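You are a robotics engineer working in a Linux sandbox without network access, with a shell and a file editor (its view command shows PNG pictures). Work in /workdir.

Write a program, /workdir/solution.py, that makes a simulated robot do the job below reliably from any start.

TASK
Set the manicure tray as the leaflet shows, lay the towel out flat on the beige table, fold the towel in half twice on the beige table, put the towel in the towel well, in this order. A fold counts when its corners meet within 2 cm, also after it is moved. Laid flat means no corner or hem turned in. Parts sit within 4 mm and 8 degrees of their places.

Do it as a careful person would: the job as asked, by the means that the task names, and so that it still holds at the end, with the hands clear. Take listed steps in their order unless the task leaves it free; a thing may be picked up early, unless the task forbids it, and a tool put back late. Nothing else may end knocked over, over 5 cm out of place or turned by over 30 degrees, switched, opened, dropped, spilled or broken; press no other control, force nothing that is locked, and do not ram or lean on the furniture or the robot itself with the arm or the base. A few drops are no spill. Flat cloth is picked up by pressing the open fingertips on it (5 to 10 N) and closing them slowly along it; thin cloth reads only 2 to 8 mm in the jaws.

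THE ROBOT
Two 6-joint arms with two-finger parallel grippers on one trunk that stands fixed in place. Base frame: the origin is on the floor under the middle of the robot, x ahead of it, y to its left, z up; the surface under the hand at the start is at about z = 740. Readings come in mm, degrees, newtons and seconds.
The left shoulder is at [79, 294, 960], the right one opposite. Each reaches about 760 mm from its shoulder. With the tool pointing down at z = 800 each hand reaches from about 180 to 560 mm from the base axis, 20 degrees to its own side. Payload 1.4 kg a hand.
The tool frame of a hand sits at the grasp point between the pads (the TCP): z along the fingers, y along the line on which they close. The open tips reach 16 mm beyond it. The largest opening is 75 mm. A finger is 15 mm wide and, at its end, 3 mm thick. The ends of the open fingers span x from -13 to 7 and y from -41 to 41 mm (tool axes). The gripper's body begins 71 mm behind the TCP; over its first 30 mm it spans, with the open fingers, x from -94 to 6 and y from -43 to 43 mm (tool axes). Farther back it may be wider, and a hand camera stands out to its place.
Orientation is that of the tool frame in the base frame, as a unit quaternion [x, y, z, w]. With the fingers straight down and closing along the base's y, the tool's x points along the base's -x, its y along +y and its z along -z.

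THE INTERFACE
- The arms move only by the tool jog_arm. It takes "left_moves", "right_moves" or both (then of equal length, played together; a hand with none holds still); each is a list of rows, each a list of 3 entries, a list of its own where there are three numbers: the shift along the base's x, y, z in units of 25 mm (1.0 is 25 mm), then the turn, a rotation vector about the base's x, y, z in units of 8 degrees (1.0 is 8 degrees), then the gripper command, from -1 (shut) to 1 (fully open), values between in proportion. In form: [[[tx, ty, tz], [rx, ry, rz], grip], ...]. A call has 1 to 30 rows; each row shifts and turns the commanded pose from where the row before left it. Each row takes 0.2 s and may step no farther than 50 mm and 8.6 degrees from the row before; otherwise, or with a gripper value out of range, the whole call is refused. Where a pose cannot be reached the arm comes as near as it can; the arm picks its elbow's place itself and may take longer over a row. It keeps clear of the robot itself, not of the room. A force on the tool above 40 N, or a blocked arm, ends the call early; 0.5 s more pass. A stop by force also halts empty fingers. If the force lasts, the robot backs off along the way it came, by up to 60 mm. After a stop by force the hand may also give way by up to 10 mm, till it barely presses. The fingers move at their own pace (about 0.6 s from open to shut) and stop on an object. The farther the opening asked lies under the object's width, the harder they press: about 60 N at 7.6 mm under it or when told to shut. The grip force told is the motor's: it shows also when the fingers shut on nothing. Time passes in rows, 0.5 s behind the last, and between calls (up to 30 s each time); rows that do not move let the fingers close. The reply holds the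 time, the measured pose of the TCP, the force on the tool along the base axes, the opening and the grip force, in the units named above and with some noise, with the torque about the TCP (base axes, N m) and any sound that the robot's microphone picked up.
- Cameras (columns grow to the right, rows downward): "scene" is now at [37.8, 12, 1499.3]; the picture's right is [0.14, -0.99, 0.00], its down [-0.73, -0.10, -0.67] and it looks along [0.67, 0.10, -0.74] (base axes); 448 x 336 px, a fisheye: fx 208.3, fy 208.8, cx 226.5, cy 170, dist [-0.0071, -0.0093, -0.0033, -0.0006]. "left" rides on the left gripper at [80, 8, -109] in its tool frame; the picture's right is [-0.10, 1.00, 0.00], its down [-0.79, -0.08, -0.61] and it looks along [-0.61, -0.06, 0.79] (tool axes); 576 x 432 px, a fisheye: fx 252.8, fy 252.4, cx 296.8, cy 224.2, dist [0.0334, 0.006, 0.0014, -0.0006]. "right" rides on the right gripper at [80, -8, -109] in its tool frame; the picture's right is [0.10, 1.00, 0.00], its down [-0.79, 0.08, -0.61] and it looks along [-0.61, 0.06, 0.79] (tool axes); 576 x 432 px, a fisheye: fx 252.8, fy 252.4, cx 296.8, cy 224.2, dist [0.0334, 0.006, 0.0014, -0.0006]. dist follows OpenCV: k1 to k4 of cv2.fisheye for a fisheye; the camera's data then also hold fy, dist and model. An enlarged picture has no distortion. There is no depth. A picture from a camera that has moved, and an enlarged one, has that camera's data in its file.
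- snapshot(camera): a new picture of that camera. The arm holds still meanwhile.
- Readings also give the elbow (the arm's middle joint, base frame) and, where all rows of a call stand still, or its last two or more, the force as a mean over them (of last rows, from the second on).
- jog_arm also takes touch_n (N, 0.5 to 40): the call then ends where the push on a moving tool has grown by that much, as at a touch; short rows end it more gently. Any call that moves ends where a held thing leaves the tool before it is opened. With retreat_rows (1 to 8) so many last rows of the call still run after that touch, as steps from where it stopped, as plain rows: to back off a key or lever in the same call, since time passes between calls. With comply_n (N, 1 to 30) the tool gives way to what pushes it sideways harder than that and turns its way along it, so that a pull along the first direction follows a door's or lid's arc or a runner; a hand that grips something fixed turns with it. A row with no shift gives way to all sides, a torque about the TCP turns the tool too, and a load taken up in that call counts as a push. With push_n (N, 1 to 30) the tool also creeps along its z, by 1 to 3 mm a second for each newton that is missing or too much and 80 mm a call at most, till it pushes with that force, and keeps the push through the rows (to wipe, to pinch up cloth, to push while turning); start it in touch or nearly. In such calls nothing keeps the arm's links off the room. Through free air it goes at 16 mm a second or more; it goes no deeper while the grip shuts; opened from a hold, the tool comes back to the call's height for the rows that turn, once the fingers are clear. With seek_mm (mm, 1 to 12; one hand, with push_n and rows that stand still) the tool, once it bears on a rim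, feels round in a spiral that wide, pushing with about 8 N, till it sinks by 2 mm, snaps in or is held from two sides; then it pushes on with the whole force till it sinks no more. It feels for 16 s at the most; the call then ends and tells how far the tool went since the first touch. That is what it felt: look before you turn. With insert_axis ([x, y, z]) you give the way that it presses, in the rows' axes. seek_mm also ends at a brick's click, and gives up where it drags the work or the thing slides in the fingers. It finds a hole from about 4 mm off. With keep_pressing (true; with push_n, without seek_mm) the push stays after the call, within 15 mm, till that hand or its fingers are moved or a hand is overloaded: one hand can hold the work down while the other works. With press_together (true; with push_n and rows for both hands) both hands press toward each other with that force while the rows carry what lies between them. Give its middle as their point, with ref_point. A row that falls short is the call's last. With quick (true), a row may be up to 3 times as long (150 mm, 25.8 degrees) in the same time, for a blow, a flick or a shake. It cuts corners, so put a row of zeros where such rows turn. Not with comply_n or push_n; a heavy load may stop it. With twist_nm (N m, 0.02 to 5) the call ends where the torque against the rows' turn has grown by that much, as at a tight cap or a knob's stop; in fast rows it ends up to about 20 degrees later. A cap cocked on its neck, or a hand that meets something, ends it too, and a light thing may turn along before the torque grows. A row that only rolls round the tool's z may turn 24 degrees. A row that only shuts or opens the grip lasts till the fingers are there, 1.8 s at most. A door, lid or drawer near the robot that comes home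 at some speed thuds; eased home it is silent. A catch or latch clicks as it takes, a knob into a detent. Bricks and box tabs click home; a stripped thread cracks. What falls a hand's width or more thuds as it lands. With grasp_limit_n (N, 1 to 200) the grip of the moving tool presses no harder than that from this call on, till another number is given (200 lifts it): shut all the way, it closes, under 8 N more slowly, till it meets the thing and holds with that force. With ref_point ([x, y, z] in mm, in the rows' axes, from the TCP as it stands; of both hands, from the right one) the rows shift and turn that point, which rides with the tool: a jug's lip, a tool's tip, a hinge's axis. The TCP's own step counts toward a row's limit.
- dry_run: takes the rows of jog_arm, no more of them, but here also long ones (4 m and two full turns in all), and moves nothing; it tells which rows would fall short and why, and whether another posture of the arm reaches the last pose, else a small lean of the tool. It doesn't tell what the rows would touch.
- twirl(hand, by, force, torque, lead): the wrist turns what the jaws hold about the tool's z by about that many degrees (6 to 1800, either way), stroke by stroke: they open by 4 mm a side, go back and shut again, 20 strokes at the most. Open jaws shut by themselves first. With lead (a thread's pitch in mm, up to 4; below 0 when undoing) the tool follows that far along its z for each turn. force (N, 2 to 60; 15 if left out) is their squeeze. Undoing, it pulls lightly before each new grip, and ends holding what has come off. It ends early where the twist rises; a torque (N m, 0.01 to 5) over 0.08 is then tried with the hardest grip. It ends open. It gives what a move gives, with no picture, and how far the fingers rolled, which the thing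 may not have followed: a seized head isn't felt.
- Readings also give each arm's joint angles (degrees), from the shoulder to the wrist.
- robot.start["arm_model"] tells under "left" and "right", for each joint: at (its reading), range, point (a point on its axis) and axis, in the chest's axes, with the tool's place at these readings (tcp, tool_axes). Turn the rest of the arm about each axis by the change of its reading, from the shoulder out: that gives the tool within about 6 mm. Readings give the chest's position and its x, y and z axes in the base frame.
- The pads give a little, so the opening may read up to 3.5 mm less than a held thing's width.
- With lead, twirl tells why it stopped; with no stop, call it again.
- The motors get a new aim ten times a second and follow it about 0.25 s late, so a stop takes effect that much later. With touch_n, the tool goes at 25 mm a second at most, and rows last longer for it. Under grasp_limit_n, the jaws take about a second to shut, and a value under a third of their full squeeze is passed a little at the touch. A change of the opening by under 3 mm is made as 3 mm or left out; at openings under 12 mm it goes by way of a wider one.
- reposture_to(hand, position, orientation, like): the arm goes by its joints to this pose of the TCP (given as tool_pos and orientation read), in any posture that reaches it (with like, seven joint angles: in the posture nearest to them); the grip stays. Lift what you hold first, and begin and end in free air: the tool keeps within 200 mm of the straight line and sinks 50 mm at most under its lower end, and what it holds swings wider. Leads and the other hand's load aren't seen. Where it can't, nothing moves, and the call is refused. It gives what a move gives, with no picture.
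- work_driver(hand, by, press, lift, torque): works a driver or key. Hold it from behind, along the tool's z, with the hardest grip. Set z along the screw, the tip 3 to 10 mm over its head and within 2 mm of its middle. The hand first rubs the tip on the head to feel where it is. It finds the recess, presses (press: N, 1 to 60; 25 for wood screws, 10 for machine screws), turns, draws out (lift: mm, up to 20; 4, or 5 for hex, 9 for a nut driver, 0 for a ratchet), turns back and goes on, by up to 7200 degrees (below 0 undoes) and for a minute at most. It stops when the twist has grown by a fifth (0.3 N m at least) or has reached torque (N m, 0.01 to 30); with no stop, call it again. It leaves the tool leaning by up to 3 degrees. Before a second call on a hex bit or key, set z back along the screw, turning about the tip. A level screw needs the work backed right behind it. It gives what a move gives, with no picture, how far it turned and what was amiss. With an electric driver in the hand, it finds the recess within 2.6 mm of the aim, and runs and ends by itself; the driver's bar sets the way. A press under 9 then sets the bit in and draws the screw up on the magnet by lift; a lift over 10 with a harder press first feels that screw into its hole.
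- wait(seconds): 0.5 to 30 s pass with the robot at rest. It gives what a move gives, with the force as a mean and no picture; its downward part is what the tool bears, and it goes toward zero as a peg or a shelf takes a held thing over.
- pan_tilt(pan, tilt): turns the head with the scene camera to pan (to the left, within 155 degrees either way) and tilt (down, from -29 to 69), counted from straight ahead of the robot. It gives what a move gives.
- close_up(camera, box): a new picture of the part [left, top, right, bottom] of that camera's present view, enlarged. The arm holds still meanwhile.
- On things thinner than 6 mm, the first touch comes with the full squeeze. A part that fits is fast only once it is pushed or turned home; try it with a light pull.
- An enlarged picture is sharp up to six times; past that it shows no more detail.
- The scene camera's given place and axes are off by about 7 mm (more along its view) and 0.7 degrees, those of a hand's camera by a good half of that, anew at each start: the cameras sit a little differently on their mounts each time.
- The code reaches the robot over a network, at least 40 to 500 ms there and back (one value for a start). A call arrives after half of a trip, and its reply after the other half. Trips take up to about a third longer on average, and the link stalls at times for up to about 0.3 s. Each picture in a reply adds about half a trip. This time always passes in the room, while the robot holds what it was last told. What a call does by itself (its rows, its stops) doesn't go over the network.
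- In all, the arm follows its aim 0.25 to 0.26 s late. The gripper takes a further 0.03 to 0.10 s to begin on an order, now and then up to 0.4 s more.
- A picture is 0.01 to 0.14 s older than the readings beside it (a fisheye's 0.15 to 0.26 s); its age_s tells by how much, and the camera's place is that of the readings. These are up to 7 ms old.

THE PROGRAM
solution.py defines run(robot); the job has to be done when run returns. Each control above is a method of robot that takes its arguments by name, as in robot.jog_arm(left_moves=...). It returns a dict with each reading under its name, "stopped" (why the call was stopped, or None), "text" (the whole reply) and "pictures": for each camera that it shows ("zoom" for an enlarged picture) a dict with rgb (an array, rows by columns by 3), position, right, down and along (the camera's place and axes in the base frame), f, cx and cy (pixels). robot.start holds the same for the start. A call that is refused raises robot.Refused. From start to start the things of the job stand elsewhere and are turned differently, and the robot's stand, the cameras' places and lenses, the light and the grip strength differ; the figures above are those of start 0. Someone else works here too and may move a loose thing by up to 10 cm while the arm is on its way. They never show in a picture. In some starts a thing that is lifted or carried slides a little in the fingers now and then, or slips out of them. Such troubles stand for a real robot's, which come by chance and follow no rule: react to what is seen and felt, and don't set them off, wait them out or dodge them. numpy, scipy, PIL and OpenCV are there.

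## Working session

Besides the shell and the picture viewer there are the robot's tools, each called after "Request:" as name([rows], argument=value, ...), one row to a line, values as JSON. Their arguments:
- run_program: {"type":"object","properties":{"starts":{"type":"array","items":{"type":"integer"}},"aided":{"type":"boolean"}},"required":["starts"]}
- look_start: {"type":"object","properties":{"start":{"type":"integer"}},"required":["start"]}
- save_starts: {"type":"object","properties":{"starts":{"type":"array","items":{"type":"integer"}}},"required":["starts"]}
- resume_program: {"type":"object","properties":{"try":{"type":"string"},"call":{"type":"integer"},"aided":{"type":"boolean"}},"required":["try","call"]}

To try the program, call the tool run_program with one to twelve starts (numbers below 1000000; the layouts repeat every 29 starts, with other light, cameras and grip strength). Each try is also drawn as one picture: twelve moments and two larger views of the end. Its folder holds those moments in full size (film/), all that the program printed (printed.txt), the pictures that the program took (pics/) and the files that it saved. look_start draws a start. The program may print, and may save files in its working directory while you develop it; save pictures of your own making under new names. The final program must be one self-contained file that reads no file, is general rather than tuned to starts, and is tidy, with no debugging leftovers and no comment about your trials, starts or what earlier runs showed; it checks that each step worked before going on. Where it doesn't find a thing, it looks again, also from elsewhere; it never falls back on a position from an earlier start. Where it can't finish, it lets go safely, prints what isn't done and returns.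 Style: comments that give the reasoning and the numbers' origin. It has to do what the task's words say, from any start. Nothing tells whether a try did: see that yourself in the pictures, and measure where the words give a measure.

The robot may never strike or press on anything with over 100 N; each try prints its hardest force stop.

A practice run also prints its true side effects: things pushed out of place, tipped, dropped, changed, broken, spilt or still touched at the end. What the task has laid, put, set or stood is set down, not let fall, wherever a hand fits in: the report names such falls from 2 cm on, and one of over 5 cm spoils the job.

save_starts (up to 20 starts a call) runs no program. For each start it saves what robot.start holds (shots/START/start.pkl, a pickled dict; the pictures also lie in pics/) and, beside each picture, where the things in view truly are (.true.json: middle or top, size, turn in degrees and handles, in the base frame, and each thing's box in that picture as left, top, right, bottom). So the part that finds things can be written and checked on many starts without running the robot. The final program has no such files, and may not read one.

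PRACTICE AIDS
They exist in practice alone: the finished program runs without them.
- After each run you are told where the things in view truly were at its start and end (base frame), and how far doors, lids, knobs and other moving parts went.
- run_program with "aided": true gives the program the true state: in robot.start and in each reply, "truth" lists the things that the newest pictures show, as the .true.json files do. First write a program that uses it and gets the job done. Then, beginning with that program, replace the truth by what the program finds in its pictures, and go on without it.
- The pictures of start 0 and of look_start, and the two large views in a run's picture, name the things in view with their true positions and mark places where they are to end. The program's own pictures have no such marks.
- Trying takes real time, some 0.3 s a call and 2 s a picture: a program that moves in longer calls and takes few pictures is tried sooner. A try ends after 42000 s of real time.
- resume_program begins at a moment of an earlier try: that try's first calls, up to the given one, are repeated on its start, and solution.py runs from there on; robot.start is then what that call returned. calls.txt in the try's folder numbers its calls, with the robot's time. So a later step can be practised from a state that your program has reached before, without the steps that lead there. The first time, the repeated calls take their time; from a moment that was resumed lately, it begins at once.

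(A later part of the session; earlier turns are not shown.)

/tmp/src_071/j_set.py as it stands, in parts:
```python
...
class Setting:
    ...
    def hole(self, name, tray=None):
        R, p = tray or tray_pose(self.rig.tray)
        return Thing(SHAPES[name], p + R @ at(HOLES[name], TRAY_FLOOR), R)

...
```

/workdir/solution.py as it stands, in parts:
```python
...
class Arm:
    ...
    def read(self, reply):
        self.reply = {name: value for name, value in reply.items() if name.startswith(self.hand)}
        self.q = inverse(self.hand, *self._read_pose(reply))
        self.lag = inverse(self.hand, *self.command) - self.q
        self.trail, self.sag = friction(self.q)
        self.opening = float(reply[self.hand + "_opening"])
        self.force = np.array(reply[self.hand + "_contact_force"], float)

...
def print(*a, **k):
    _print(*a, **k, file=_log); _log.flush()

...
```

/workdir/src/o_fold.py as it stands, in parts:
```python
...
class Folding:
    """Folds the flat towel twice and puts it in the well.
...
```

```bash
cd /workdir && sed -n 1,3p runs/070_start15/calls.txt | cut -c1-300; grep -n "stopped\|force" runs/070_start15/calls.txt | cut -c1-400 | head; grep -h "force on the tool" runs/0[56]*/log.txt | grep -c STOP; grep -l "force on the tool" runs/06*/log.txt; sed -n 60,120p src/e_arm.py; sed -n 160,262p src/e_arm.py
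```

```text
1 1.4 s pan_tilt
2 1.6 s dry_run
3 5.5 s jog_arm
3
runs/068_start7/log.txt
    pitch = r[1] + r[2] + r[3]
    lever = np.array([r[0], math.sin(r[1]), math.cos(r[1] + r[2]), math.sin(pitch), math.sin(r[4]) * math.cos(pitch),
                      math.sin(pitch) * math.sin(r[5]) + math.cos(pitch) * math.cos(r[5]) * math.sin(r[4])])
    return q + fix[:6] + fix[6:12] * lean + fix[12:18] * lever


def footing(hand, fix):
    """Turn and shift that take the arm's own frame to the frame of the table."""
    foot, R = np.array([60.0, 300.0 * SIDE[hand], 900.0]), rx(fix[21]) @ ry(fix[22])
    return R, foot + fix[18:21] - R @ foot


def drive(plans, **options):
    """Plays commanded joint angles and grips, {arm: (commands, grips)}, for one arm or both."""
    arms = list(plans)
    todo = [{arm: (forward(arm.hand, plans[arm][0][k]), float(plans[arm][1][k])) for arm in arms}
            for k in range(len(plans[arms[0]][0]))]
    while todo:
        steps, last = [], {arm: (arm.command, arm.grip) for arm in arms}
        for step in todo:
            # A row may be 50 mm and 8.6 degrees long at the most.
            n = int(max(max(mm / 48.0, deg / 8.3) for mm, deg in (pose_gap(last[arm][0], step[arm][0]) for arm in arms))) + 1
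            steps += [{arm: (between(last[arm][0], step[arm][0], (i + 1) / n), step[arm][1]) for arm in arms} for i in range(n)]
            last = step
        count = math.ceil(len(steps) / math.ceil(len(steps) / 30))
        moves = {arm.hand + "_moves": jog_rows(arm.command, [step[arm] for step in steps[:count]]) for arm in arms}
        reply = arms[0].robot.jog_arm(**moves, **options)
        for arm in arms:
            arm.command, arm.grip = steps[count - 1][arm]
            arm.read(reply)
        why = reply.get("stopped") or next((text for name, text in reply.items() if "out of reach" in name), None)
        if why:
            for arm in (arms[0], arms[0].other):
                arm.resume(reply)
            # Cloth that settles in the jaws ends a call just as a thing that falls out does.
            if "left the tool" not in why or min(arm.opening for arm in arms) < EMPTY:
                raise Trouble("the arm stopped: %s" % why)
            count = int(re.search(r"row (\d+)", why).group(1))
        todo = steps[count:]


def allowed(ways):
    """Whether the robot's self-check passes these runs of true joint angles, {arm: joints}."""
    moves = {}
    for arm, joints in ways.items():
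        picks = np.linspace(0, len(joints) - 1, min(len(joints), 30)).round().astype(int)
        moves[arm.hand + "_moves"] = jog_rows(arm.command, [(forward(arm.hand, arm.to_reading(joints[k])), arm.grip) for k in picks])
    try:
        return "would meet" not in arm.robot.dry_run(**moves)["text"]
    except arm.robot.Refused:
        return True


def jog_rows(pose, steps):
    rows = []
    for (p, R), grip in steps:
        rows.append([((p - pose[0]) / 25).tolist(), (np.degrees(rotvec(R @ pose[1].T)) / 8).tolist(), grip])
        pose = p, R
    return rows


        self.read(reply)

    @property
    def lean(self):
        """Which way each joint's play is taken up, from -1 to 1."""
        return np.clip((self.lag - self.sag) / (0.5 * self.trail), -1, 1)

    def joints(self):
        return corrected_joints(self.q, self.lean, self.fix)

    def forward(self, q):
        p, axes = forward(self.hand, np.asarray(q))
        return p @ self.foot[0].T + self.foot[1], self.foot[0] @ axes

    def inverse(self, p, axes):
        return inverse(self.hand, (p - self.foot[1]) @ self.foot[0], self.foot[0].T @ axes)

    def pose(self):
        return self.forward(self.joints())

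    def heading(self, p):
        return math.degrees(math.atan2(p[1] - 300.0 * SIDE[self.hand], p[0] - 60.0))

    def camera_in_tool(self, fix=None):
        fix = self.fix if fix is None else fix
        return self.mount[0] + fix[23:26], rot(np.radians(fix[26:29])) @ self.mount[1]

    def to_reading(self, q_true, lean=0.0):
        return q_true - (corrected_joints(q_true, lean, self.fix) - q_true)

    def margin(self, q):
        """Degrees left to the nearest joint limit at true joint angles, less for poses out of reach."""
        return joint_margin(q - self.fix[:6])

    def commands(self, joints, start=None):
        """Commands that lead each joint through true angles by most of its friction lag."""
        out, last = [], self.joints() if start is None else start
        for q in joints:
            moving = np.abs(q - last) > 0.04
            self.lead, last = np.where(moving, 0.85 * np.sign(q - last), self.lead), np.where(moving, q, last)
            trail, sag = friction(q)
            out.append(np.clip(self.to_reading(q, self.lead) + sag + self.lead * trail, JOINT_LOW + [1, 1, 20, 1, 1, 1], JOINT_HIGH - 1))
        return out

    def play(self, joints, opening=None, still=1, **options):
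        commands = self.commands(joints)
        commands += commands[-1:] * still
        drive({self: (commands, [self.grip if opening is None else grip_for(opening)] * len(commands))}, **options)

    def solve(self, poses):
        joints = self.inverse(*map(np.array, zip(*poses)))
        if self.margin(joints).min() < -2:
            raise NoWay("a pose on the way is out of reach")
        return list(joints)

    def through(self, poses, step=25.0, turn=6.0, opening=None, still=1, **options):
        """Straight lines from where the tool is through true poses; step is mm a row."""
        self.play(self.solve(line([self.pose()] + list(poses), step, turn)), opening, still, **options)

    def curve(self, corners, step=35.0, start=None):
        """Joint angles on straight lines in joint space, easing in and out."""
        joints, last = [], self.joints() if start is None else start
        for q in corners:
            mm, deg = pose_gap(forward(self.hand, last), forward(self.hand, q))
            n = int(1.3 * max(mm / step, deg / 7.0, np.abs(q - last).max() / 8.0)) + 1
            joints += [last + (q - last) * (k - 0.08 * math.sin(2 * math.pi * k)) for k in np.arange(1, n + 1) / n]
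            last = q
        return joints

    def swing(self, corners, opening=None, step=35.0):
        self.play(self.curve(corners, step), opening)

    def settle(self, p, R, mm=0.8, tries=5):
        """Brings the tool at rest to a true pose in free air, joint by joint."""
        want = self.solve([(p, R)])[0]
        for _ in range(tries):
            far, deg = pose_gap(self.pose(), (p, R))
            if far < mm and deg < 0.6 * mm:
                break
            miss = want - self.joints()
            # A joint that is already pulled the right way needs only the missing
            # angle; one that has to turn back must cross its dead band first.
            pull = (self.lag - self.sag) / self.trail
            there = np.abs(miss) < np.array([0.05, 0.05, 0.06, 0.12, 0.15, 0.25])
            self.lead = np.where(there, 0.7 * pull, np.where(pull * np.sign(miss) > 0.5, pull, 0.7 * np.sign(miss)))
            drive({self: ([self.q + np.where(there, 0.0, miss) + self.sag + self.lead * self.trail] * 2, [self.grip] * 2)})
        return pose_gap(self.pose(), (p, R))[0]

    def pressing(self, force):
        """How far each joint's command must run ahead to push with this force at the fingertips."""
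        q = self.joints()
        p, R = self.forward(q + np.vstack([np.zeros(6), 0.01 * np.eye(6)]))
        tips = p + R[..., 2] * TIP
        torque = (tips[1:] - tips[0]) @ np.asarray(force, float) / math.radians(0.01) / 1000
        return np.degrees(torque / STIFFNESS)

    def jaws(self, opening, rows=2, **options):
        """Sets the opening in mm while the arm holds still."""
        self.grip = grip_for(opening)
        still = [[[0, 0, 0], [0, 0, 0], self.grip]] * rows
        self.read(self.robot.jog_arm(**{self.hand + "_moves": still}, **options))
        return self.opening
```

```bash
cd /workdir && sed -n 1,290p src/j_set.py
```

```text
ORDER = ("lotion", "cleanser", "block", "file", "cup", "jar", "pot", "pusher")      # the leaflet's steps 2 to 5, two parts each
PAD = np.array([-2.0, 0.0, 4.0])                # where a part's axis crosses the pads (tool axes)
PART_GRIP = 22.0                                # newtons that hold the heaviest bottle firmly and don't harm plastic
# Where to feel for a hole, in mm along and across the camera's sight: a picture tells least along it.
# The holes' play and chamfers take up 2.5 mm either way.
PECKS = ((0, 0), (3.5, 0), (-3.5, 0), (0, 0), (7, 0), (-7, 0), (2, 3), (-2, -3), (-2, 3), (2, -3), (10, 0), (-10, 0))


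class Grasps:
    """The ways to hold a shape, as tool poses in its own axes, by kind and by turn.

    The pads close across its axis, the hand leaning from it by some angle. The turns
    of one kind look alike, so it may be taken with one of them and set down with another."""

    def __init__(self, shape):
        self.turns = np.arange(0, 360, 15 if shape.depth is None else 90 if shape.depth == 1 else 180)
        leans = (-135, -120, -105, -90, -75, -55, -45, -30, -15, 0, 15, 30, 42, 52, 62, 75, 90, 105, 120, 135)
        side, lean, height = combinations((0, 90) if len(self.turns) == 2 else (0,), leans, shape.grips)
        self.R = rz(side[:, None] + self.turns) @ (ry(-lean) @ DOWN_TOOL)[:, None]
        self.p = height[:, None, None] * UP - self.R @ PAD
        self.width = 2 * np.where(side, *shape.half)
        # The hand backs off till its tips are past the end or the side, and a little more.
        cos, sin = np.abs(np.cos(np.radians(lean))) + 1e-6, np.abs(np.sin(np.radians(lean))) + 1e-6
        to_end = np.where(np.abs(lean) < 90, shape.height - height, height)
        self.back = np.maximum(np.minimum(to_end / cos, (shape.half[0] + 8 * cos) / sin) + 32, 48)
        # With a lean of 15 degrees the camera sees both the part's foot and the tray well.
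        self.cost = np.minimum(0.008 * (lean - 15) ** 2, 45) + 0.25 * side + 0.1 * np.abs(height - shape.height / 2)


class Move:
    """A planned way to take a part: the tool's pose, the part's width in the jaws and their opening
    round it, how far the hand backs off, and where the part is to go."""

    def __init__(self, cost, arm=None, part=None, pose=None, width=0.0, opening=0.0, back=0.0, goal=None):
        self.cost, self.arm, self.part, self.pose, self.goal = cost, arm, part, pose, goal
        self.width, self.opening, self.back = width, opening, back

    def hover(self):
        return self.pose[0] - self.back * self.pose[1][:, 2], self.pose[1]


class Setting:
    """Puts the parts in their holes."""

    def __init__(self, rig):
        self.rig, self.room, self.finder = rig, rig.room, Finder(rig)
        self.home = rig.tray                    # where the tray stood at first
        self.held = None                        # the part in the hand, in the tool's axes
        self.failures = dict.fromkeys(ORDER, 0)
        self.sure = set()                       # the parts that a hand has seen standing in their holes
        self.unclear = None                     # a part that the hand's camera did not make out where it was thought to be

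    def hole(self, name, tray=None):
        R, p = tray or tray_pose(self.rig.tray)
        return Thing(SHAPES[name], p + R @ at(HOLES[name], TRAY_FLOOR), R)

    def is_set(self, name):
        part = self.finder.parts.get(name)
        return name in self.sure or (bool(part) and np.linalg.norm(part.p - self.hole(name).p) < 6 and part.tilt < 8)

    def filled(self):
        return [name for name in ORDER if self.is_set(name)]

    def follow_tray(self):
        """Looks whether the tray has been moved; what stands in it has then gone along."""
        rig, filled = self.rig, self.filled()
        rig.overview()
        fit = fit_tray(rig.close_view(rig.tray_corners()), rig.tray, filled)
        place = tray_place(fit if fit.count > 130 and fit.share > 0.45 else rig.find_tray(filled))
        if (np.abs(wrap(place - rig.tray)) > [3.0, 3.0, 1.0]).any():
            rig.set_tray(place)
            for name in filled:
                self.finder.note(name, self.hole(name))

    def rate(self, arm, name, foot, p, R, opening, back, most, spare):
        """Tool poses round a part whose foot is there, raised by up to most mm till the tips clear what is under them, and their costs.

        They must keep spare mm off things, and spare degrees off the joints' limits."""
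        tips = p[:, None] + np.transpose(combinations([-9, 6], np.r_[-1, -0.6, 0.6, 1] * (opening / 2 + 3), [TIP])) @ np.swapaxes(R, 1, 2)
        rise = np.maximum((self.room.floor(tips, 2.0) + 1.5 - tips[..., 2]).max(1), 0)
        p, cost, away = p + rise[:, None] * UP, 1.5 * rise + 999 * (rise > most + 3 - spare), back[:, None] * R[..., 2]
        sight_line = foot + 25 * UP + np.linspace(0.15, 0.6, 4)[:, None, None] * (p + R @ arm.mount[0] - foot)
        for other in set(ORDER) & set(self.room.solids) - {name}:
            cost += 15 * (self.room.solids[other].distance(sight_line) < 5).any(0)
        for k, point in enumerate((p, p - away / 2, p - away, p + 45 * UP)):
            joints = arm.inverse(point, R)
            cost[arm.margin(joints) < spare] = 999
            some = cost < 300
            if some.any():
                gaps, shapes = self.room.gaps_to_things(arm, joints[some], opening, (name,) + LOW_THINGS)
                gaps = np.minimum(gaps, gaps_between(shapes, self.room.other_arm(arm)))
                low = (shapes[0][0][..., 2] - shapes[1] - self.room.floor(shapes[0][0], 2.0)).min(1)
                cost[some] += (strain(arm, joints[some]) + 0.12 * np.clip(18 - gaps, 0, None) ** 2) * (1, 0.3, 0.3, 0.3)[k]
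                cost[some] += 999 * ((gaps < spare) | (low < spare - 2))
        return p, cost

    def rate_grasps(self, arm, name, part, room, most, spare):
        grasps = Grasps(part.shape)
        if 0 < part.tilt < 8:
            # What leans in a holder is straightened by the jaws; held aslant it would jam there.
            part = Thing(part.shape, part.at(HOLE_DEPTH / 2) - HOLE_DEPTH / 2 * UP, rot(np.cross(part.R[:, 2], UP)) @ part.R)
        p, R = part.p + grasps.p @ part.R.T, part.R @ grasps.R
        p, cost = self.rate(arm, name, part.p, p.reshape(-1, 3), R.reshape(-1, 3, 3), grasps.width.max() + 2 * room,
                            np.repeat(grasps.back, len(grasps.turns)), most, spare)
        return p.reshape(grasps.p.shape), R, cost.reshape(grasps.p.shape[:2])

    def plan(self, name, part, goal, arms, spare, stay=0.1):
        """The best way for one of these arms to take the part so that it can also set it down at goal.

        stay is the cost of each degree that the arm has to turn for it."""
        shape, best = part.shape, Move(300.0)
        grasps, parts = Grasps(shape), [part]
        # After each failure other grasps get a chance.
        liking = grasps.cost + np.random.default_rng(self.failures[name]).uniform(0, 12 * self.failures[name], len(grasps.cost))
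        if shape.depth is None:
            across = unit(np.cross(part.R[:, 2], -UP if part.tilt > 8 else [1, 0, 0]))
            parts = [Thing(shape, part.p, np.c_[np.cross(across, part.R[:, 2]), across, part.R[:, 2]])]
        elif shape.depth == 1 and part.tilt > 45:
            parts.append(Thing(shape, part.at(shape.height), part.R @ rx(180)))
        for arm in arms:
            setting = liking + self.rate_grasps(arm, name, goal, 5.0, 6.0 if goal.tilt < 45 else 14.0, spare)[2].min(1) + 20 * (arm.hand == "left")
            for part, room in ((part, room) for part in parts for room in (9.0, 5.0) if setting.min() + 4 * (9 - room) < best.cost):
                p, R, cost = self.rate_grasps(arm, name, part, room, 14.0 if shape.half[1] < 8 else 8.0, spare)
                hover = arm.inverse(p - grasps.back[:, None, None] * R[..., 2], R)
                cost += setting[:, None] + 4 * (9 - room) + np.minimum(stay * np.abs(hover - arm.joints()).max(-1), 60)
                k = np.unravel_index(cost.argmin(), cost.shape)
                if cost[k] < best.cost:
                    best = Move(cost[k], arm, part, (p[k], R[k]), grasps.width[k[0]], 2 * (shape.half[0] + room), grasps.back[k[0]], goal)
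        return best

    def stops(self, name):
        """Places in the empty towel well where a part can be stood, or laid, to be taken anew."""
        shape, (R, p) = SHAPES[name], tray_pose(self.rig.tray)
        spots = [p + R @ at(WELL_CENTRE + [u, 0], TRAY_FLOOR) for u in (-45, 45)]
        stood = [Thing(shape, spot, rz(turn)) for spot in spots for turn in (0, 45)[:1 + (shape.depth == 1)] if shape.half.min() > 10]
        middle = p + R @ at(WELL_CENTRE, TRAY_FLOOR + shape.half[1])
        return stood + [Thing(shape, middle - axes[:, 2] * shape.height / 2, axes) for axes in rz(np.arange(0, 360, 45)) @ ry(90) @ rz(90)]

    def choose(self, name, spare):
        """The best next move for a part: into its hole, or else to a stop from where it can go there."""
        part, hole, arms = self.finder.parts[name], self.hole(name), list(self.rig.arms.values())[::-1]
        best = self.plan(name, part, hole, arms, spare)
        least = best.cost if best.arm else 500.0
        for stop in self.stops(name):
            # Setting down and taking anew is a risk of its own, the more so for a part that lies.
            detour = 80 + 50 * (stop.tilt > 45) + 100 * (part.shape.half[1] < 8)
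            first = self.plan(name, part, stop, arms, spare) if detour < least else best
            if first.arm and first.cost + detour < least:
                second = self.plan(name, stop, hole, arms, spare + 1.5)
                if second.arm and first.cost + detour + second.cost < least:
                    least, best = first.cost + detour + second.cost, first
        return best

    def look_again(self, arm, name, sight):
        """Refits the part and its neighbours from the hand, which makes up for the arm's own errors there."""
        finder, part = self.finder, self.finder.parts[name]
        for other, neighbour in list(finder.parts.items()):
            if neighbour and other != name and not self.is_set(other) and np.linalg.norm(neighbour.middle - part.middle) < 110:
                found = finder.rested(neighbour, [sight])
                finder.note(other, found if found.quality > SEEN else neighbour)
        close = [finder.closer(arm, sight, part)]
        found = finder.rested(part, close)
        if found.quality < SEEN:
            around = finder.best_of([part], [sight], shifts(*[np.arange(-20, 21, 4)] * 2), 2.5, spread(np.eye(3), (10, 10, 4), 10), 1)
            found = max(found, finder.rested(around, close), key=lambda thing: thing.quality)
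        if found.quality > SEEN - 0.1:
            finder.note(name, found)
        elif part is not self.unclear:
            # If the head still finds it there, it has not been moved, and this view is just a poor one.
            self.unclear = part
            raise Trouble("the %s is no longer there" % name)
        return finder.parts[name]

    def pick(self, name, move):
        """Takes the part and lifts it; returns the move as it was made."""
        arm, shape = move.arm, SHAPES[name]
        for _ in range(3):
            hover = arm.inverse(*move.hover())
            wide = next((mm for mm in (75.0, 55.0) if mm > move.opening and self.room.gaps(arm, [hover], mm)[0] > 10), move.opening)
            self.room.travel(arm, hover, wide, then=[arm.inverse(*move.pose)])
            arm.jaws(wide)
            sight = self.finder.hand_sight(arm)
            move = self.plan(name, self.look_again(arm, name, sight), move.goal, [arm], 0.0, stay=3.0)
            if not move.arm:
                raise Trouble("the hand cannot get at the %s" % name)
            if (np.array(pose_gap(arm.pose(), move.hover())) < (15, 10)).all():
                break
        else:
            raise Trouble("the %s looks different from each side" % name)
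        p, R = move.pose
        arm.through([move.hover()], opening=move.opening, still=2)
        arm.through([(p - (move.back - 12) * R[:, 2], R)], step=10.0)
        arm.settle(p - (move.back - 12) * R[:, 2], R, mm=1.2, tries=3)
        arm.through([(p - 5 * R[:, 2], R)], step=8.0)
        arm.settle(p, R, mm=1.0, tries=3)
        if move.part.tilt > 80 and shape.half[1] < 8:
            self.lower(arm, p - 4 * UP, R)
        width = arm.jaws(0, rows=6, grasp_limit_n=PART_GRIP)
        if not max(EMPTY, 0.5 * move.width) < width < move.width + 4:
            self.release(arm, move.opening, move.back)
            raise Trouble("the jaws did not close on the %s" % name)
        # Closing has moved the part into the plane between the pads.
        p, R = arm.pose()
        axes, middle = R.T @ move.part.R, (move.part.middle - p) @ R * [1, 0, 1]
        axes = rot(np.cross(axes[:, 2], unit(axes[:, 2] * [1, 0, 1]))) @ axes
        if name == "block":
            # The foam is squeezed all along.
            axes, shape = axes @ rz(90 * (abs(axes[1, 0]) > 0.7)), block_shape(width / 25)
        self.hold(arm, Thing(shape, middle - axes[:, 2] * shape.height / 2, axes))
        self.finder.note(name, None)
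        self.sure.discard(name)
        if move.part.tilt < 20 and self.room.floor(move.part.p, 0.0) > move.part.p[2] + 9:
            self.draw_out(name, move, sight)
        arm.through([(p + 45 * UP, R)], step=7.0, still=2)
        return move

    def draw_out(self, name, move, sight):
        """Lifts a part out of its holder or hole. The board is so light that a little friction takes it along:
        so the part goes up in a spiral, which frees it from each wall in turn, and the board is looked at afterwards."""
        arm, (p, R), prior = move.arm, move.arm.pose(), spread(np.eye(3), (6, 6, 0.1), (0.1, 0.1, 2))
        spiral = [(p + rz(90 * k) @ [1.5, 0, 2 * k], rz(2.5 * math.sin(k)) @ R) for k in range(1, 14)]
        arm.through(spiral + [(p + 38 * UP, R)], step=5.0, still=2)
        before = self.finder.board.fitted([sight], prior, (8, 5, 3, 2))
        after = before.fitted([self.finder.hand_sight(arm)], prior, (8, 5, 3, 2))
        print("  board %.2f %.2f" % (before.quality, after.quality))
        if before.quality > 0.2 and after.quality < 0.4 * before.quality:
            arm.through([(p, R)], step=4.0, still=2)
            self.release(arm, move.opening, move.back)
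            self.finder.note(name, move.part)
            raise Trouble("the %s is stuck in its holder" % name)

    def hold(self, arm, held):
        radius = np.linalg.norm(held.shape.half) if held.shape.depth else held.shape.half[0]
        self.held = held
        arm.load = np.array([np.r_[held.at(z), radius + 1] for z in np.linspace(0.6 * radius, held.shape.height - 0.6 * radius, 6)])

    def see_held(self, arm):
        """Measures how the part sits in the fingers; returns the wide sight.

        It can only have slid along itself and swung about the pads. As one view leaves much open,
        a pose far from the last one is believed only if it fits clearly better."""
        if arm.opening < EMPTY:
            self.held, arm.load = None, np.zeros((0, 4))
            raise Trouble("the part has slipped out of the hand")
        (p, R), held, sight = arm.pose(), self.held, self.finder.hand_sight(arm)
        part, pad = Thing(held.shape, p + R @ held.p, R @ held.R), p + R @ PAD
        self.finder.hide_behind_others(sight, part)
        prior = spread(np.c_[np.cross(R[:, 1], part.R[:, 2]), R[:, 1], part.R[:, 2]], (1.5, 1, 4), (1, 3, 1))
        other = max((Thing(part.shape, pad + swing @ (part.at(slide) - pad), swing @ part.R).fitted([sight], prior / 4, (5, 3, 2))
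                     for swing in R @ ry(np.arange(-40, 41, 10)) @ R.T for slide in range(-32, 17, 8)), key=lambda thing: thing.quality * thing.support)
        close = [self.finder.closer(arm, sight, part)]
        found = part.fitted(close, prior, (3, 2, 1.5, 1.5))
        if pose_gap((other.middle, other.R), (found.middle, found.R))[0] > 6:
            close = [self.finder.closer(arm, sight, other)]
        other = other.fitted(close, prior / 4, (3, 2, 1.5, 1.5))
        if other.quality > max(1.1 * found.quality + 0.03, SEEN - 0.05) and other.support > 1.15 * found.support:
            found = other
        if found.quality > SEEN - 0.1:
            self.hold(arm, Thing(part.shape, (found.p - p) @ R, R.T @ found.R))
        return sight

    def tool_for(self, goal, turn):
        R = goal.R @ rz(turn) @ self.held.R.T
        return goal.p - R @ self.held.p, R

    def release(self, arm, opening, back):
        self.held, arm.load = None, np.zeros((0, 4))
        arm.jaws(opening, rows=4, grasp_limit_n=200)
        p, R = arm.pose()
        arm.through([(p - back * R[:, 2], R)], step=9.0, still=2)

    def aim(self, name, move, goal, stay):
        """The tool's pose that sets the held part at goal, and how many mm short of it the fingertips would touch."""
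        arm, turns = move.arm, Grasps(goal.shape).turns
        load, arm.load = arm.load, np.zeros((0, 4))
        p, R = self.tool_for(goal, turns)
        raised, cost = self.rate(arm, name, goal.p, p, R, move.width + 10, np.full(len(turns), move.back), 7.0 if goal.tilt < 5 else 15.0, 0.0)
        turning = np.abs(arm.inverse(p + 30 * UP, R) - arm.joints()).max(1)
        k, arm.load = (cost + np.minimum(stay * turning, 60)).argmin(), load
        if cost[k] > 300:
            raise NoWay("the %s cannot be set down as it is held" % name)
        return p[k], R[k], raised[k, 2] - p[k, 2]

    def put(self, name, move, goal):
        """Brings the held part to goal, its hole or a stop, and lets go there."""
        arm, in_hole = move.arm, np.linalg.norm(goal.p - self.hole(name).p) < 1
        self.see_held(arm)
        p, R, short = self.aim(name, move, goal, 0.05)
```

```bash
cd /workdir && sed -n 291,545p src/j_set.py; sed -n 1,30p src/a_geom.py; grep -n "print(" src/*.py | cut -c1-150
```

```text
        for count, peck in enumerate(PECKS):
            for _ in range(3):
                if (np.array(pose_gap(arm.pose(), (p + 30 * UP, R))) > (45, 12)).any():
                    self.room.travel(arm, arm.inverse(p + 45 * UP, R), step=25.0, then=[arm.inverse(p, R)])
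                arm.through([(p + (HOLE_DEPTH + 12) * UP, R)], step=8.0, still=3)
                sight, before = self.see_held(arm), (p, R)
                goal = self.hole(name, self.see_tray(sight, name)) if in_hole else goal
                p, R, short = self.aim(name, move, goal, 2.0)
                if (np.array(pose_gap(before, (p, R))) < (5, 3)).all():
                    break
            ahead = unit((goal.p - sight.view.p)[:2])
            shift = at(peck[0] * ahead + peck[1] * left_of(ahead), 0)
            # Foam clings to a rim instead of sliding off it. Other wide parts are tipped in only after misses.
            tipped = in_hole and goal.shape.half[1] > 10 and (count % 3 < 2 if name == "block" else count % 3 == 2)
            if tipped and self.tip_in(arm, name, goal, p, R):
                shift, firmly = np.zeros(3), True
            else:
                arm.through([(p + shift + (HOLE_DEPTH + 5) * UP, R)], step=4.0)
                arm.settle(p + shift + (HOLE_DEPTH + 4) * UP, R, mm=0.7)
                firmly = False
            # The first stage ends 8 mm under the rim, so a miss presses with a few newtons only.
            for height, slack in ((max(HOLE_DEPTH - 8, short), 4.0), (short or -1, 5.5)):
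                left, pressed = self.lower(arm, p + shift + height * UP, R)
                firmly |= pressed
                if left > slack:
                    break
            else:
                # Under a push the tool also gets there if the part, standing on the rim, slides or swings in the fingers.
                if firmly:
                    self.see_held(arm)
                here, axes = arm.pose()
                print("  in", here + axes @ self.held.p - goal.p, short)
                if np.linalg.norm(here + axes @ self.held.p - goal.p - short * UP) < 9 + np.linalg.norm(shift):
                    return self.leave(name, move, goal, in_hole)
            arm.through([(arm.pose()[0] + 22 * UP, R)], step=8.0)
        arm.through([(p + 45 * UP, R)], step=8.0)
        raise NoWay("the %s does not go down into its place" % name)

    def tip_in(self, arm, name, goal, p, R):
        """Tips the part so that one edge of its foot dips into the hole, slides that edge to the wall and rights
        the part against it, which finds the hole from 5 mm off. Tells whether there was room for that."""
        inward = unit(np.cross(R[:, 1], UP) * (np.cross(R[:, 1], UP) @ R[:, 0]))
        for side in (inward, -inward):
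            edge, way = goal.p + goal.shape.half[0] * side, []
            for degrees, along, depth in ((18, -6, -12), (18, -6, -4), (18, -6, 5), (18, 4, 5.5), (0, 3, 7)):
                turn = rot(np.cross(UP, side) * math.radians(degrees))
                way.append((edge + along * side + (HOLE_DEPTH - depth) * UP + turn @ (p - edge), turn @ R))
            joints = arm.inverse(*map(np.array, zip(*way)))
            if arm.margin(joints).min() > 2 and self.room.gaps(arm, joints, arm.opening, LOW_THINGS).min() > 4 and allowed({arm: joints}):
                arm.through(way[:2], step=6.0)
                arm.settle(*way[1], mm=0.8)
                arm.through(way[2:], step=2.5, turn=3.0)
                print("  tipped", side @ inward, arm.pose()[0] - way[-1][0])
                return True
        return False

    def leave(self, name, move, goal, in_hole):
        """Lets go, and looks whether the part stands in its hole."""
        arm, finder = move.arm, self.finder
        self.release(arm, move.width + 10, move.back)
        finder.note(name, goal)
        if in_hole and finder.footed(goal, [finder.closer(arm, finder.hand_sight(arm), goal)]).quality > SEEN - 0.1:
            self.sure.add(name)

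    def see_tray(self, sight, name):
        """The tray's axes and origin as this hand sees them, or else the head, if the hand sees too little."""
        rig, filled = self.rig, self.filled() + [name]
        fit = fit_tray(sight.view, rig.tray, filled, near=True)
        if fit.count >= 60 and fit.share >= 0.45:
            return sight.view.R @ fit.R, sight.view.p + sight.view.R @ fit.t
        rig.overview()
        if fit_tray(rig.close_view(rig.tray_corners()), rig.tray, filled, near=True).count < 100:
            raise Trouble("the tray is not where it was")
        return tray_pose(rig.tray)

    def lower(self, arm, p, R):
        """Lowers the tool to this pose. If it stays short, it pushes a little and wiggles, so that a part slips
        off the hole's chamfer. Tells by how much it stays short in the end, and whether it pushed."""
        way, pressed = arm.commands(arm.solve(line([arm.pose(), (p, R)], 3.0))), False
        drive({arm: (way + way[-1:], [arm.grip] * (len(way) + 1))})
        wiggle = [(p + rz(90 * k) @ [2, 0, 0], rz(4 * math.sin(2 * k)) @ R) for k in range(6)] + [(p, R)]
        for newtons, poses in ((1.5, []), (2.5, wiggle), (4, [])):
            if arm.pose()[0][2] - p[2] > 3:
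                run = (arm.commands(arm.solve(poses), arm.inverse(p, R)) if poses else []) + way[-1:] * 2
                drive({arm: ([q + arm.pressing([0, 0, -newtons]) for q in run], [arm.grip] * len(run))})
                pressed = True
        return arm.pose()[0][2] - p[2], pressed

    def recover(self, name, move):
        """After a mishap with the part still in the hand: tries its hole once more, as the tray may have
        been moved, and else sets it down in the well or where it came from."""
        arm = move.arm
        with contextlib.suppress(Trouble):
            p, R = arm.pose()
            arm.through([(p + 30 * UP, R)], step=8.0)
        with contextlib.suppress(Trouble):
            self.rig.rest_both()
            self.follow_tray()
        stops = self.stops(name)
        for goal in [self.hole(name)] + (stops + [move.part] if SHAPES[name].half[1] > 8 else [move.part] + stops):
            with contextlib.suppress(Trouble):
                if self.held:
                    return self.put(name, move, goal)
        # However it sits in the fingers, it can at least be lowered till it touches the well's floor.
        for lean in (15, 30, 0, 45):
            with contextlib.suppress(Trouble):
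                if self.held:
                    R = tool_R(arm.heading(stops[-1].middle), lean)
                    lowest = (np.vstack([self.held.corners(), [-9, 0, TIP], [6, 0, TIP]]) @ R[2]).min()
                    p = at(stops[-1].middle - R @ self.held.middle, TABLE_Z + TRAY_FLOOR + 2 - lowest)
                    self.room.travel(arm, arm.inverse(p + 45 * UP, R))
                    self.lower(arm, p, R)
                    self.release(arm, 75.0, 60.0)

    def advance(self, names):
        """Moves the first of these parts that a hand can get at; one that is hemmed in waits for its neighbours."""
        for name, spare in ((name, spare) for name in names for spare in (3.0, 0.7)):
            move = self.choose(name, spare) if self.finder.parts[name] else Move(300.0)
            if move.arm:
                break
        else:
            # They may lie otherwise than they seem to, so they are looked for anew.
            print("Tray: no hand can get at the", ", ".join(names))
            for name in names:
                self.failures[name] += 2
                self.finder.note(name, None)
            return
        try:
            move = self.pick(name, move)
            self.put(name, move, move.goal)
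        except Trouble as trouble:
            print("Tray:", trouble)
            self.failures[name] += 1
            if self.held:
                self.recover(name, move)

    def inspect(self, name):
        """A part's hole, and the part fitted in it, as the nearer hand sees them from above."""
        hole, finder = self.hole(name), self.finder
        for arm in sorted(self.rig.arms.values(), key=lambda arm: abs(hole.p[1] - 300 * SIDE[arm.hand])):
            with contextlib.suppress(Trouble):
                self.rig.rest_both()
                sight = finder.look_down_on(arm, hole.p)
                hole = self.hole(name, self.see_tray(sight, name))
                part = finder.footed(hole, [finder.closer(arm, sight, hole)])
                if part.quality > SEEN - 0.15:
                    return hole, part
        return hole, None

    def check_set(self):
        """Looks whether the parts that were seen in their holes are still there; a hand looks for those that the head doesn't make out."""
        head = self.finder.head_sight(np.vstack([self.hole(name).corners() for name in ORDER]))
        for name in [name for name in ORDER if name in self.sure]:
            if self.finder.footed(self.hole(name), [head]).quality < SEEN - 0.05 and not self.inspect(name)[1]:
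                self.sure.discard(name)
                self.finder.note(name, None)

    def stand_file_up(self):
        """The thin file may fall over in its slot by 5 degrees, which takes its middle 4 mm off; a push to within
        3 mm of upright makes it stand again. Tells whether it stands upright in the end."""
        aim = 0.0
        for count in range(5):
            hole, part = self.inspect("file")
            lean = (part.at(100) - hole.at(100)) @ hole.R[:, 1] if part else 0.0
            print("  lean %.1f" % lean, part and part.quality)
            if abs(lean) < 4.5 or count == 4:
                return bool(part) and abs(lean) < 4.5
            # The side to which it has fallen after a push tells which way the finger is off.
            out, aim = np.sign(lean) * hole.R[:, 1], aim - 2.0 * np.sign(lean) * (count > 0)
            with contextlib.suppress(Trouble):
                # Its foot stays at the far wall, 0.8 mm off the middle.
                self.push(hole.at(100) + 1.2 * out + aim * hole.R[:, 1], out, 0.0, ("file",), count)

    def make_room(self):
        """The towel is 260 mm wide and the hands need 60 mm on either side. If there is less between the tray and the
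        wall, the tray is slid to the right: by 33 mm from its first place at the most, and not up to other things."""
        rig = self.rig
        # Setting the parts shifts it by a few mm; if it lies farther off, someone else has put it there.
        home = self.home if np.linalg.norm((self.home - rig.tray)[:2]) < 25 else rig.tray
        others = [solid for name, solid in self.room.solids.items() if name not in ORDER + ("tray",)]
        for count in range(3):
            corners = rig.tray_corners()
            rim = np.linspace(corners, np.roll(corners, 1, 0), 30).reshape(-1, 3) - 18 * UP
            free = max((mm for mm in range(150) if all(solid.distance(rim - [0, mm / k, 0]).min() > 5 for solid in others for k in (1, 2))), default=0)
            # A push may go 15 mm farther than meant, so it is made in two parts.
            length = min(free, 20, rig.tray[1] - home[1] + 33, corners[:, 1].max() + 400 - rig.side)
            print("  room", free, length, rig.tray)
            if length < 10:
                return
            # The finger pushes on the well's wall, as nearly in line with the tray's middle as may be.
            R, p = tray_pose(rig.tray)
            way, start = -R[1, :2], np.array([0.0, -5.0])
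            wall = start + way * np.min((WELL_HALF + np.sign(way) * (WELL_CENTRE - start)) / (np.abs(way) + 1e-9))
            with contextlib.suppress(Trouble):
                self.push(p + R @ at(wall, TRAY_TOP - 10), np.array([0.0, 1.0, 0.0]), length, ("tray",), count)
            rig.rest_both()
            with contextlib.suppress(Trouble):
                self.follow_tray()

    def push(self, point, out, length, skip, count):
        """Brings a shut fingertip to a point 10 mm under the top of a face that looks toward out, and length mm farther.

        count varies the hand's posture from one attempt to the next."""
        z, u, v = combinations(np.arange(-10, TIP + 1, 2), *[np.linspace(0, 1, 7)] * 2)
        finger = np.c_[7.5 - u * (15 + 0.8 * (TIP - z)), (2 * v - 1) * (3 + 0.4 * (TIP - z)), z - TIP]
        turn, pitch, roll = combinations(range(-40, 41, 20), range(0, 61, 15), range(-90, 91, 30))
        self.rig.rest_both()
        choices = []
        for arm in self.rig.arms.values():
            R = tool_R(arm.heading(point) + turn, pitch) @ rz(roll)
            own = finger @ np.swapaxes(R, 1, 2)
            reach = np.where((own[..., 2] < 10) & (np.abs(own @ np.cross(out, UP)) < 8), -own @ out, 0).max(1)
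            p = point + reach[:, None] * out - R @ [-1.5, 0, TIP]
            cost = 0.2 * (pitch + np.abs(turn)) + reach + np.random.default_rng(count).uniform(0, 10 * count, len(p))
            for shift, moved in ((0 * UP, skip), (20 * out, skip), (20 * out + 40 * UP, skip), (-length * out, ORDER + skip)):
                joints = arm.inverse(p + shift, R)
                cost += strain(arm, joints) + 999 * (arm.margin(joints) < 1) + nearness(self.room.gaps(arm, joints, 0.0, moved))
            choices.append((cost.min(), arm, p[cost.argmin()], R[cost.argmin()]))
        cost, arm, p, R = min(choices, key=lambda choice: choice[0])
        print("  push", arm.hand, cost, R[:, 2], R[:, 1] @ out)
        if cost > 999:
            raise NoWay("no finger gets there")
        end = p - length * out
        self.room.travel(arm, arm.inverse(p + 20 * out + 40 * UP, R), 0.0, then=[arm.inverse(end, R)])
        arm.through([(p + 20 * out, R)], step=8.0)
        arm.settle(p + 18 * out, R, mm=1.2, tries=3)
        arm.through([(end + out, R)], step=2.0)
        arm.settle(end, R, mm=0.8, tries=3)
        arm.through([(end + 4 * out, R)], step=1.0)
        arm.through([(end + 20 * out, R), (end + 20 * out + 40 * UP, R)], step=8.0)

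    def set_all(self):
        """Sets the tray; before each part the head checks where the others are. Returns those that are not in their holes."""
        for _ in range(45):
            try:
                self.rig.rest_both()
                with contextlib.suppress(Trouble):
                    self.follow_tray()
                if all(name in self.sure or self.failures[name] >= 8 for name in ORDER):
                    self.check_set()
                names = [name for name in ORDER if name not in self.sure and self.failures[name] < 8]
                if names:
                    self.rig.look_round(self.finder.find_board)
                    for name in self.finder.survey(names):
                        self.failures[name] += 3
                names = [name for name in names if not self.is_set(name)]
                if not names:
                    break
                self.advance(names)
            except Trouble as trouble:
                print("Tray:", trouble)
            if self.held:
                # Nowhere could it be set down, and from up here it would break.
                break
        return [name for name in ORDER if not self.is_set(name)]
import contextlib
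import math
import re
import time

import cv2
import numpy as np
from scipy import ndimage, optimize, spatial
from scipy.sparse import csgraph
from scipy.spatial.transform import Rotation

TABLE_Z = 740.0
UP = np.array([0.0, 0.0, 1.0])
DOWN_TOOL = np.diag([-1.0, 1.0, -1.0])      # fingers down, closing along the base's y


def unit(v):
    v = np.asarray(v, float)
    return v / (np.linalg.norm(v) + 1e-12)


def at(xy, z):
    return np.array([xy[0], xy[1], z], float)


def direction(v):
    return np.degrees(np.arctan2(v[..., 1], v[..., 0]))


def left_of(v):
src/j_set.py:227:        print("  board %.2f %.2f" % (before.quality, after.quality))
src/j_set.py:322:                print("  in", here + axes @ self.held.p - goal.p, short)
src/j_set.py:343:                print("  tipped", side @ inward, arm.pose()[0] - way[-1][0])
src/j_set.py:413:            print("Tray: no hand can get at the", ", ".join(names))
src/j_set.py:422:            print("Tray:", trouble)
src/j_set.py:455:            print("  lean %.1f" % lean, part and part.quality)
src/j_set.py:477:            print("  room", free, length, rig.tray)
src/j_set.py:510:        print("  push", arm.hand, cost, R[:, 2], R[:, 1] @ out)
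src/j_set.py:541:                print("Tray:", trouble)
src/o_fold.py:207:                print("Towel:", trouble)
src/z_main.py:16:            print("Stopped:", trouble)
src/z_main.py:23:        print("Stopped:", trouble)
src/z_main.py:26:    print("Not done: %s." % "; ".join(undone) if undone else "Done.")
```

```bash
cd /workdir && sed -i '/^ *print("  /d' src/j_set.py && sed -i '/towel.last = step.__name__/d' src/o_fold.py && cat >> tools/devcloth.py <<'E'
_choose=Folding.choose
def _choose2(F,*a):
    r=_choose(F,*a); F.towel.last=r[0].__name__; return r
Folding.choose=_choose2
E
python - <<'E'
s=open('/workdir/src/a_geom.py').read()
h='''"""Sets the manicure tray, lays the towel flat, folds it twice and puts it in the towel well.

The tray's shape is known, so it serves as the target on which the arms and the cameras are calibrated.
Each part is then found, looked at again from the hand, and set in its hole. For the towel the program
looks at its outline, takes the step that this calls for, and looks again; a poor fold is opened and made anew.

Lengths are in mm and angles in degrees, in the base frame unless said otherwise.
"""
'''
open('/workdir/src/a_geom.py','w').write(h+s)
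E
cat > fin.sh <<'E'
#!/bin/bash
cd /workdir; cat src/[a-z]_*.py > solution.py; python -m pyflakes solution.py 2>/dev/null; python - <<'P'
import symtable,builtins,re
s=open('/workdir/solution.py').read(); compile(s,'s','exec')
top=symtable.symtable(s,'s','exec'); names={x.get_name() for x in top.get_symbols() if x.is_assigned() or x.is_imported() or x.is_namespace()}|set(dir(builtins))
def walk(t):
    for x in t.get_symbols():
        if x.is_global() and x.is_referenced() and x.get_name() not in names: print('UNDEFINED',x.get_name(),'in',t.get_name())
    for c in t.get_children(): walk(c)
walk(top)
for n in set(re.findall(r'def (\w+)',s))|set(re.findall(r'^([A-Z_]+)\b',s,re.M)):
    if len(re.findall(r'\b%s\b'%n,s))<2 and not n.startswith('__') and n!='run': print('UNUSED',n)
print(len(s.split('\n')),'lines, longest',max(map(len,s.split('\n'))), 'truth' in s, 'open(' in s)
P
E
chmod +x fin.sh; ./fin.sh; grep -n "time\." solution.py
```

```text
UNUSED on_plane
3105 lines, longest 157 False False
```

```bash
cd /workdir && grep -n -A5 "def on_plane" src/b_cam.py; grep -ln "on_plane\|time\." tools/*.py; head -20 tools/dev.py
```

```text
42:    def on_plane(self, px, z):
43-        d = self.rays(px)
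44-        return self.p + d * ((z - self.p[2]) / np.minimum(d[..., 2], -1e-3))[..., None]
45-
46-    def inside(self, px, border=2):
47-        h, w = self.rgb.shape[:2]
tools/plan_test.py
tools/t5.py
tools/t9.py


# ---- development only
import pickle, base64, sys
np.set_printoptions(precision=1, suppress=True, linewidth=170)
class Counted:
    def __init__(s, robot, n=0):
        s._r = robot; s.n = n; s.start = robot.start; s.Refused = robot.Refused; s.truth = {}; s.t=0
        s._note(robot.start)
    def _note(s, r):
        for t in (r.get('truth') or []): s.truth[t['name']] = t
        s.t = r.get('time_s', s.t)
    def __getattr__(s, name):
        if name.startswith('_'): raise AttributeError(name)
        def f(**kw):
            s.n += 1
            r = getattr(s._r, name)(**kw); s._note(r); s.last = r
            return r
        return f
class _P(pickle.Pickler):
```

```bash
cd /workdir && sed -i '42,45d' src/b_cam.py && sed -i '/^import time$/d' src/a_geom.py && sed -i 's/^import pickle, base64, sys/import pickle, base64, sys, time/' tools/dev.py && sed -i '1i import time' tools/plan_test.py && ./fin.sh && sed -n 30,46p src/b_cam.py
```

```text
UNUSED rays
3100 lines, longest 157 False False
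    def own_rays(self, px):
        m = (np.asarray(px, float) - self.c) / self.f
        r = np.linalg.norm(m, axis=-1, keepdims=True) + 1e-9
        theta = np.arctan(r) if self.dist is None else r.copy()
        if self.dist is not None:
            for _ in range(8):
                theta = np.minimum(theta + r - self._bend(theta), 1.6)
        return np.concatenate([m / r * np.sin(theta), np.cos(theta)], -1)

    def rays(self, px):
        return self.own_rays(px) @ self.R.T

    def inside(self, px, border=2):
        h, w = self.rgb.shape[:2]
        return ((px[..., 0] >= border) & (px[..., 0] <= w - 1 - border)
                & (px[..., 1] >= border) & (px[..., 1] <= h - 1 - border))
```

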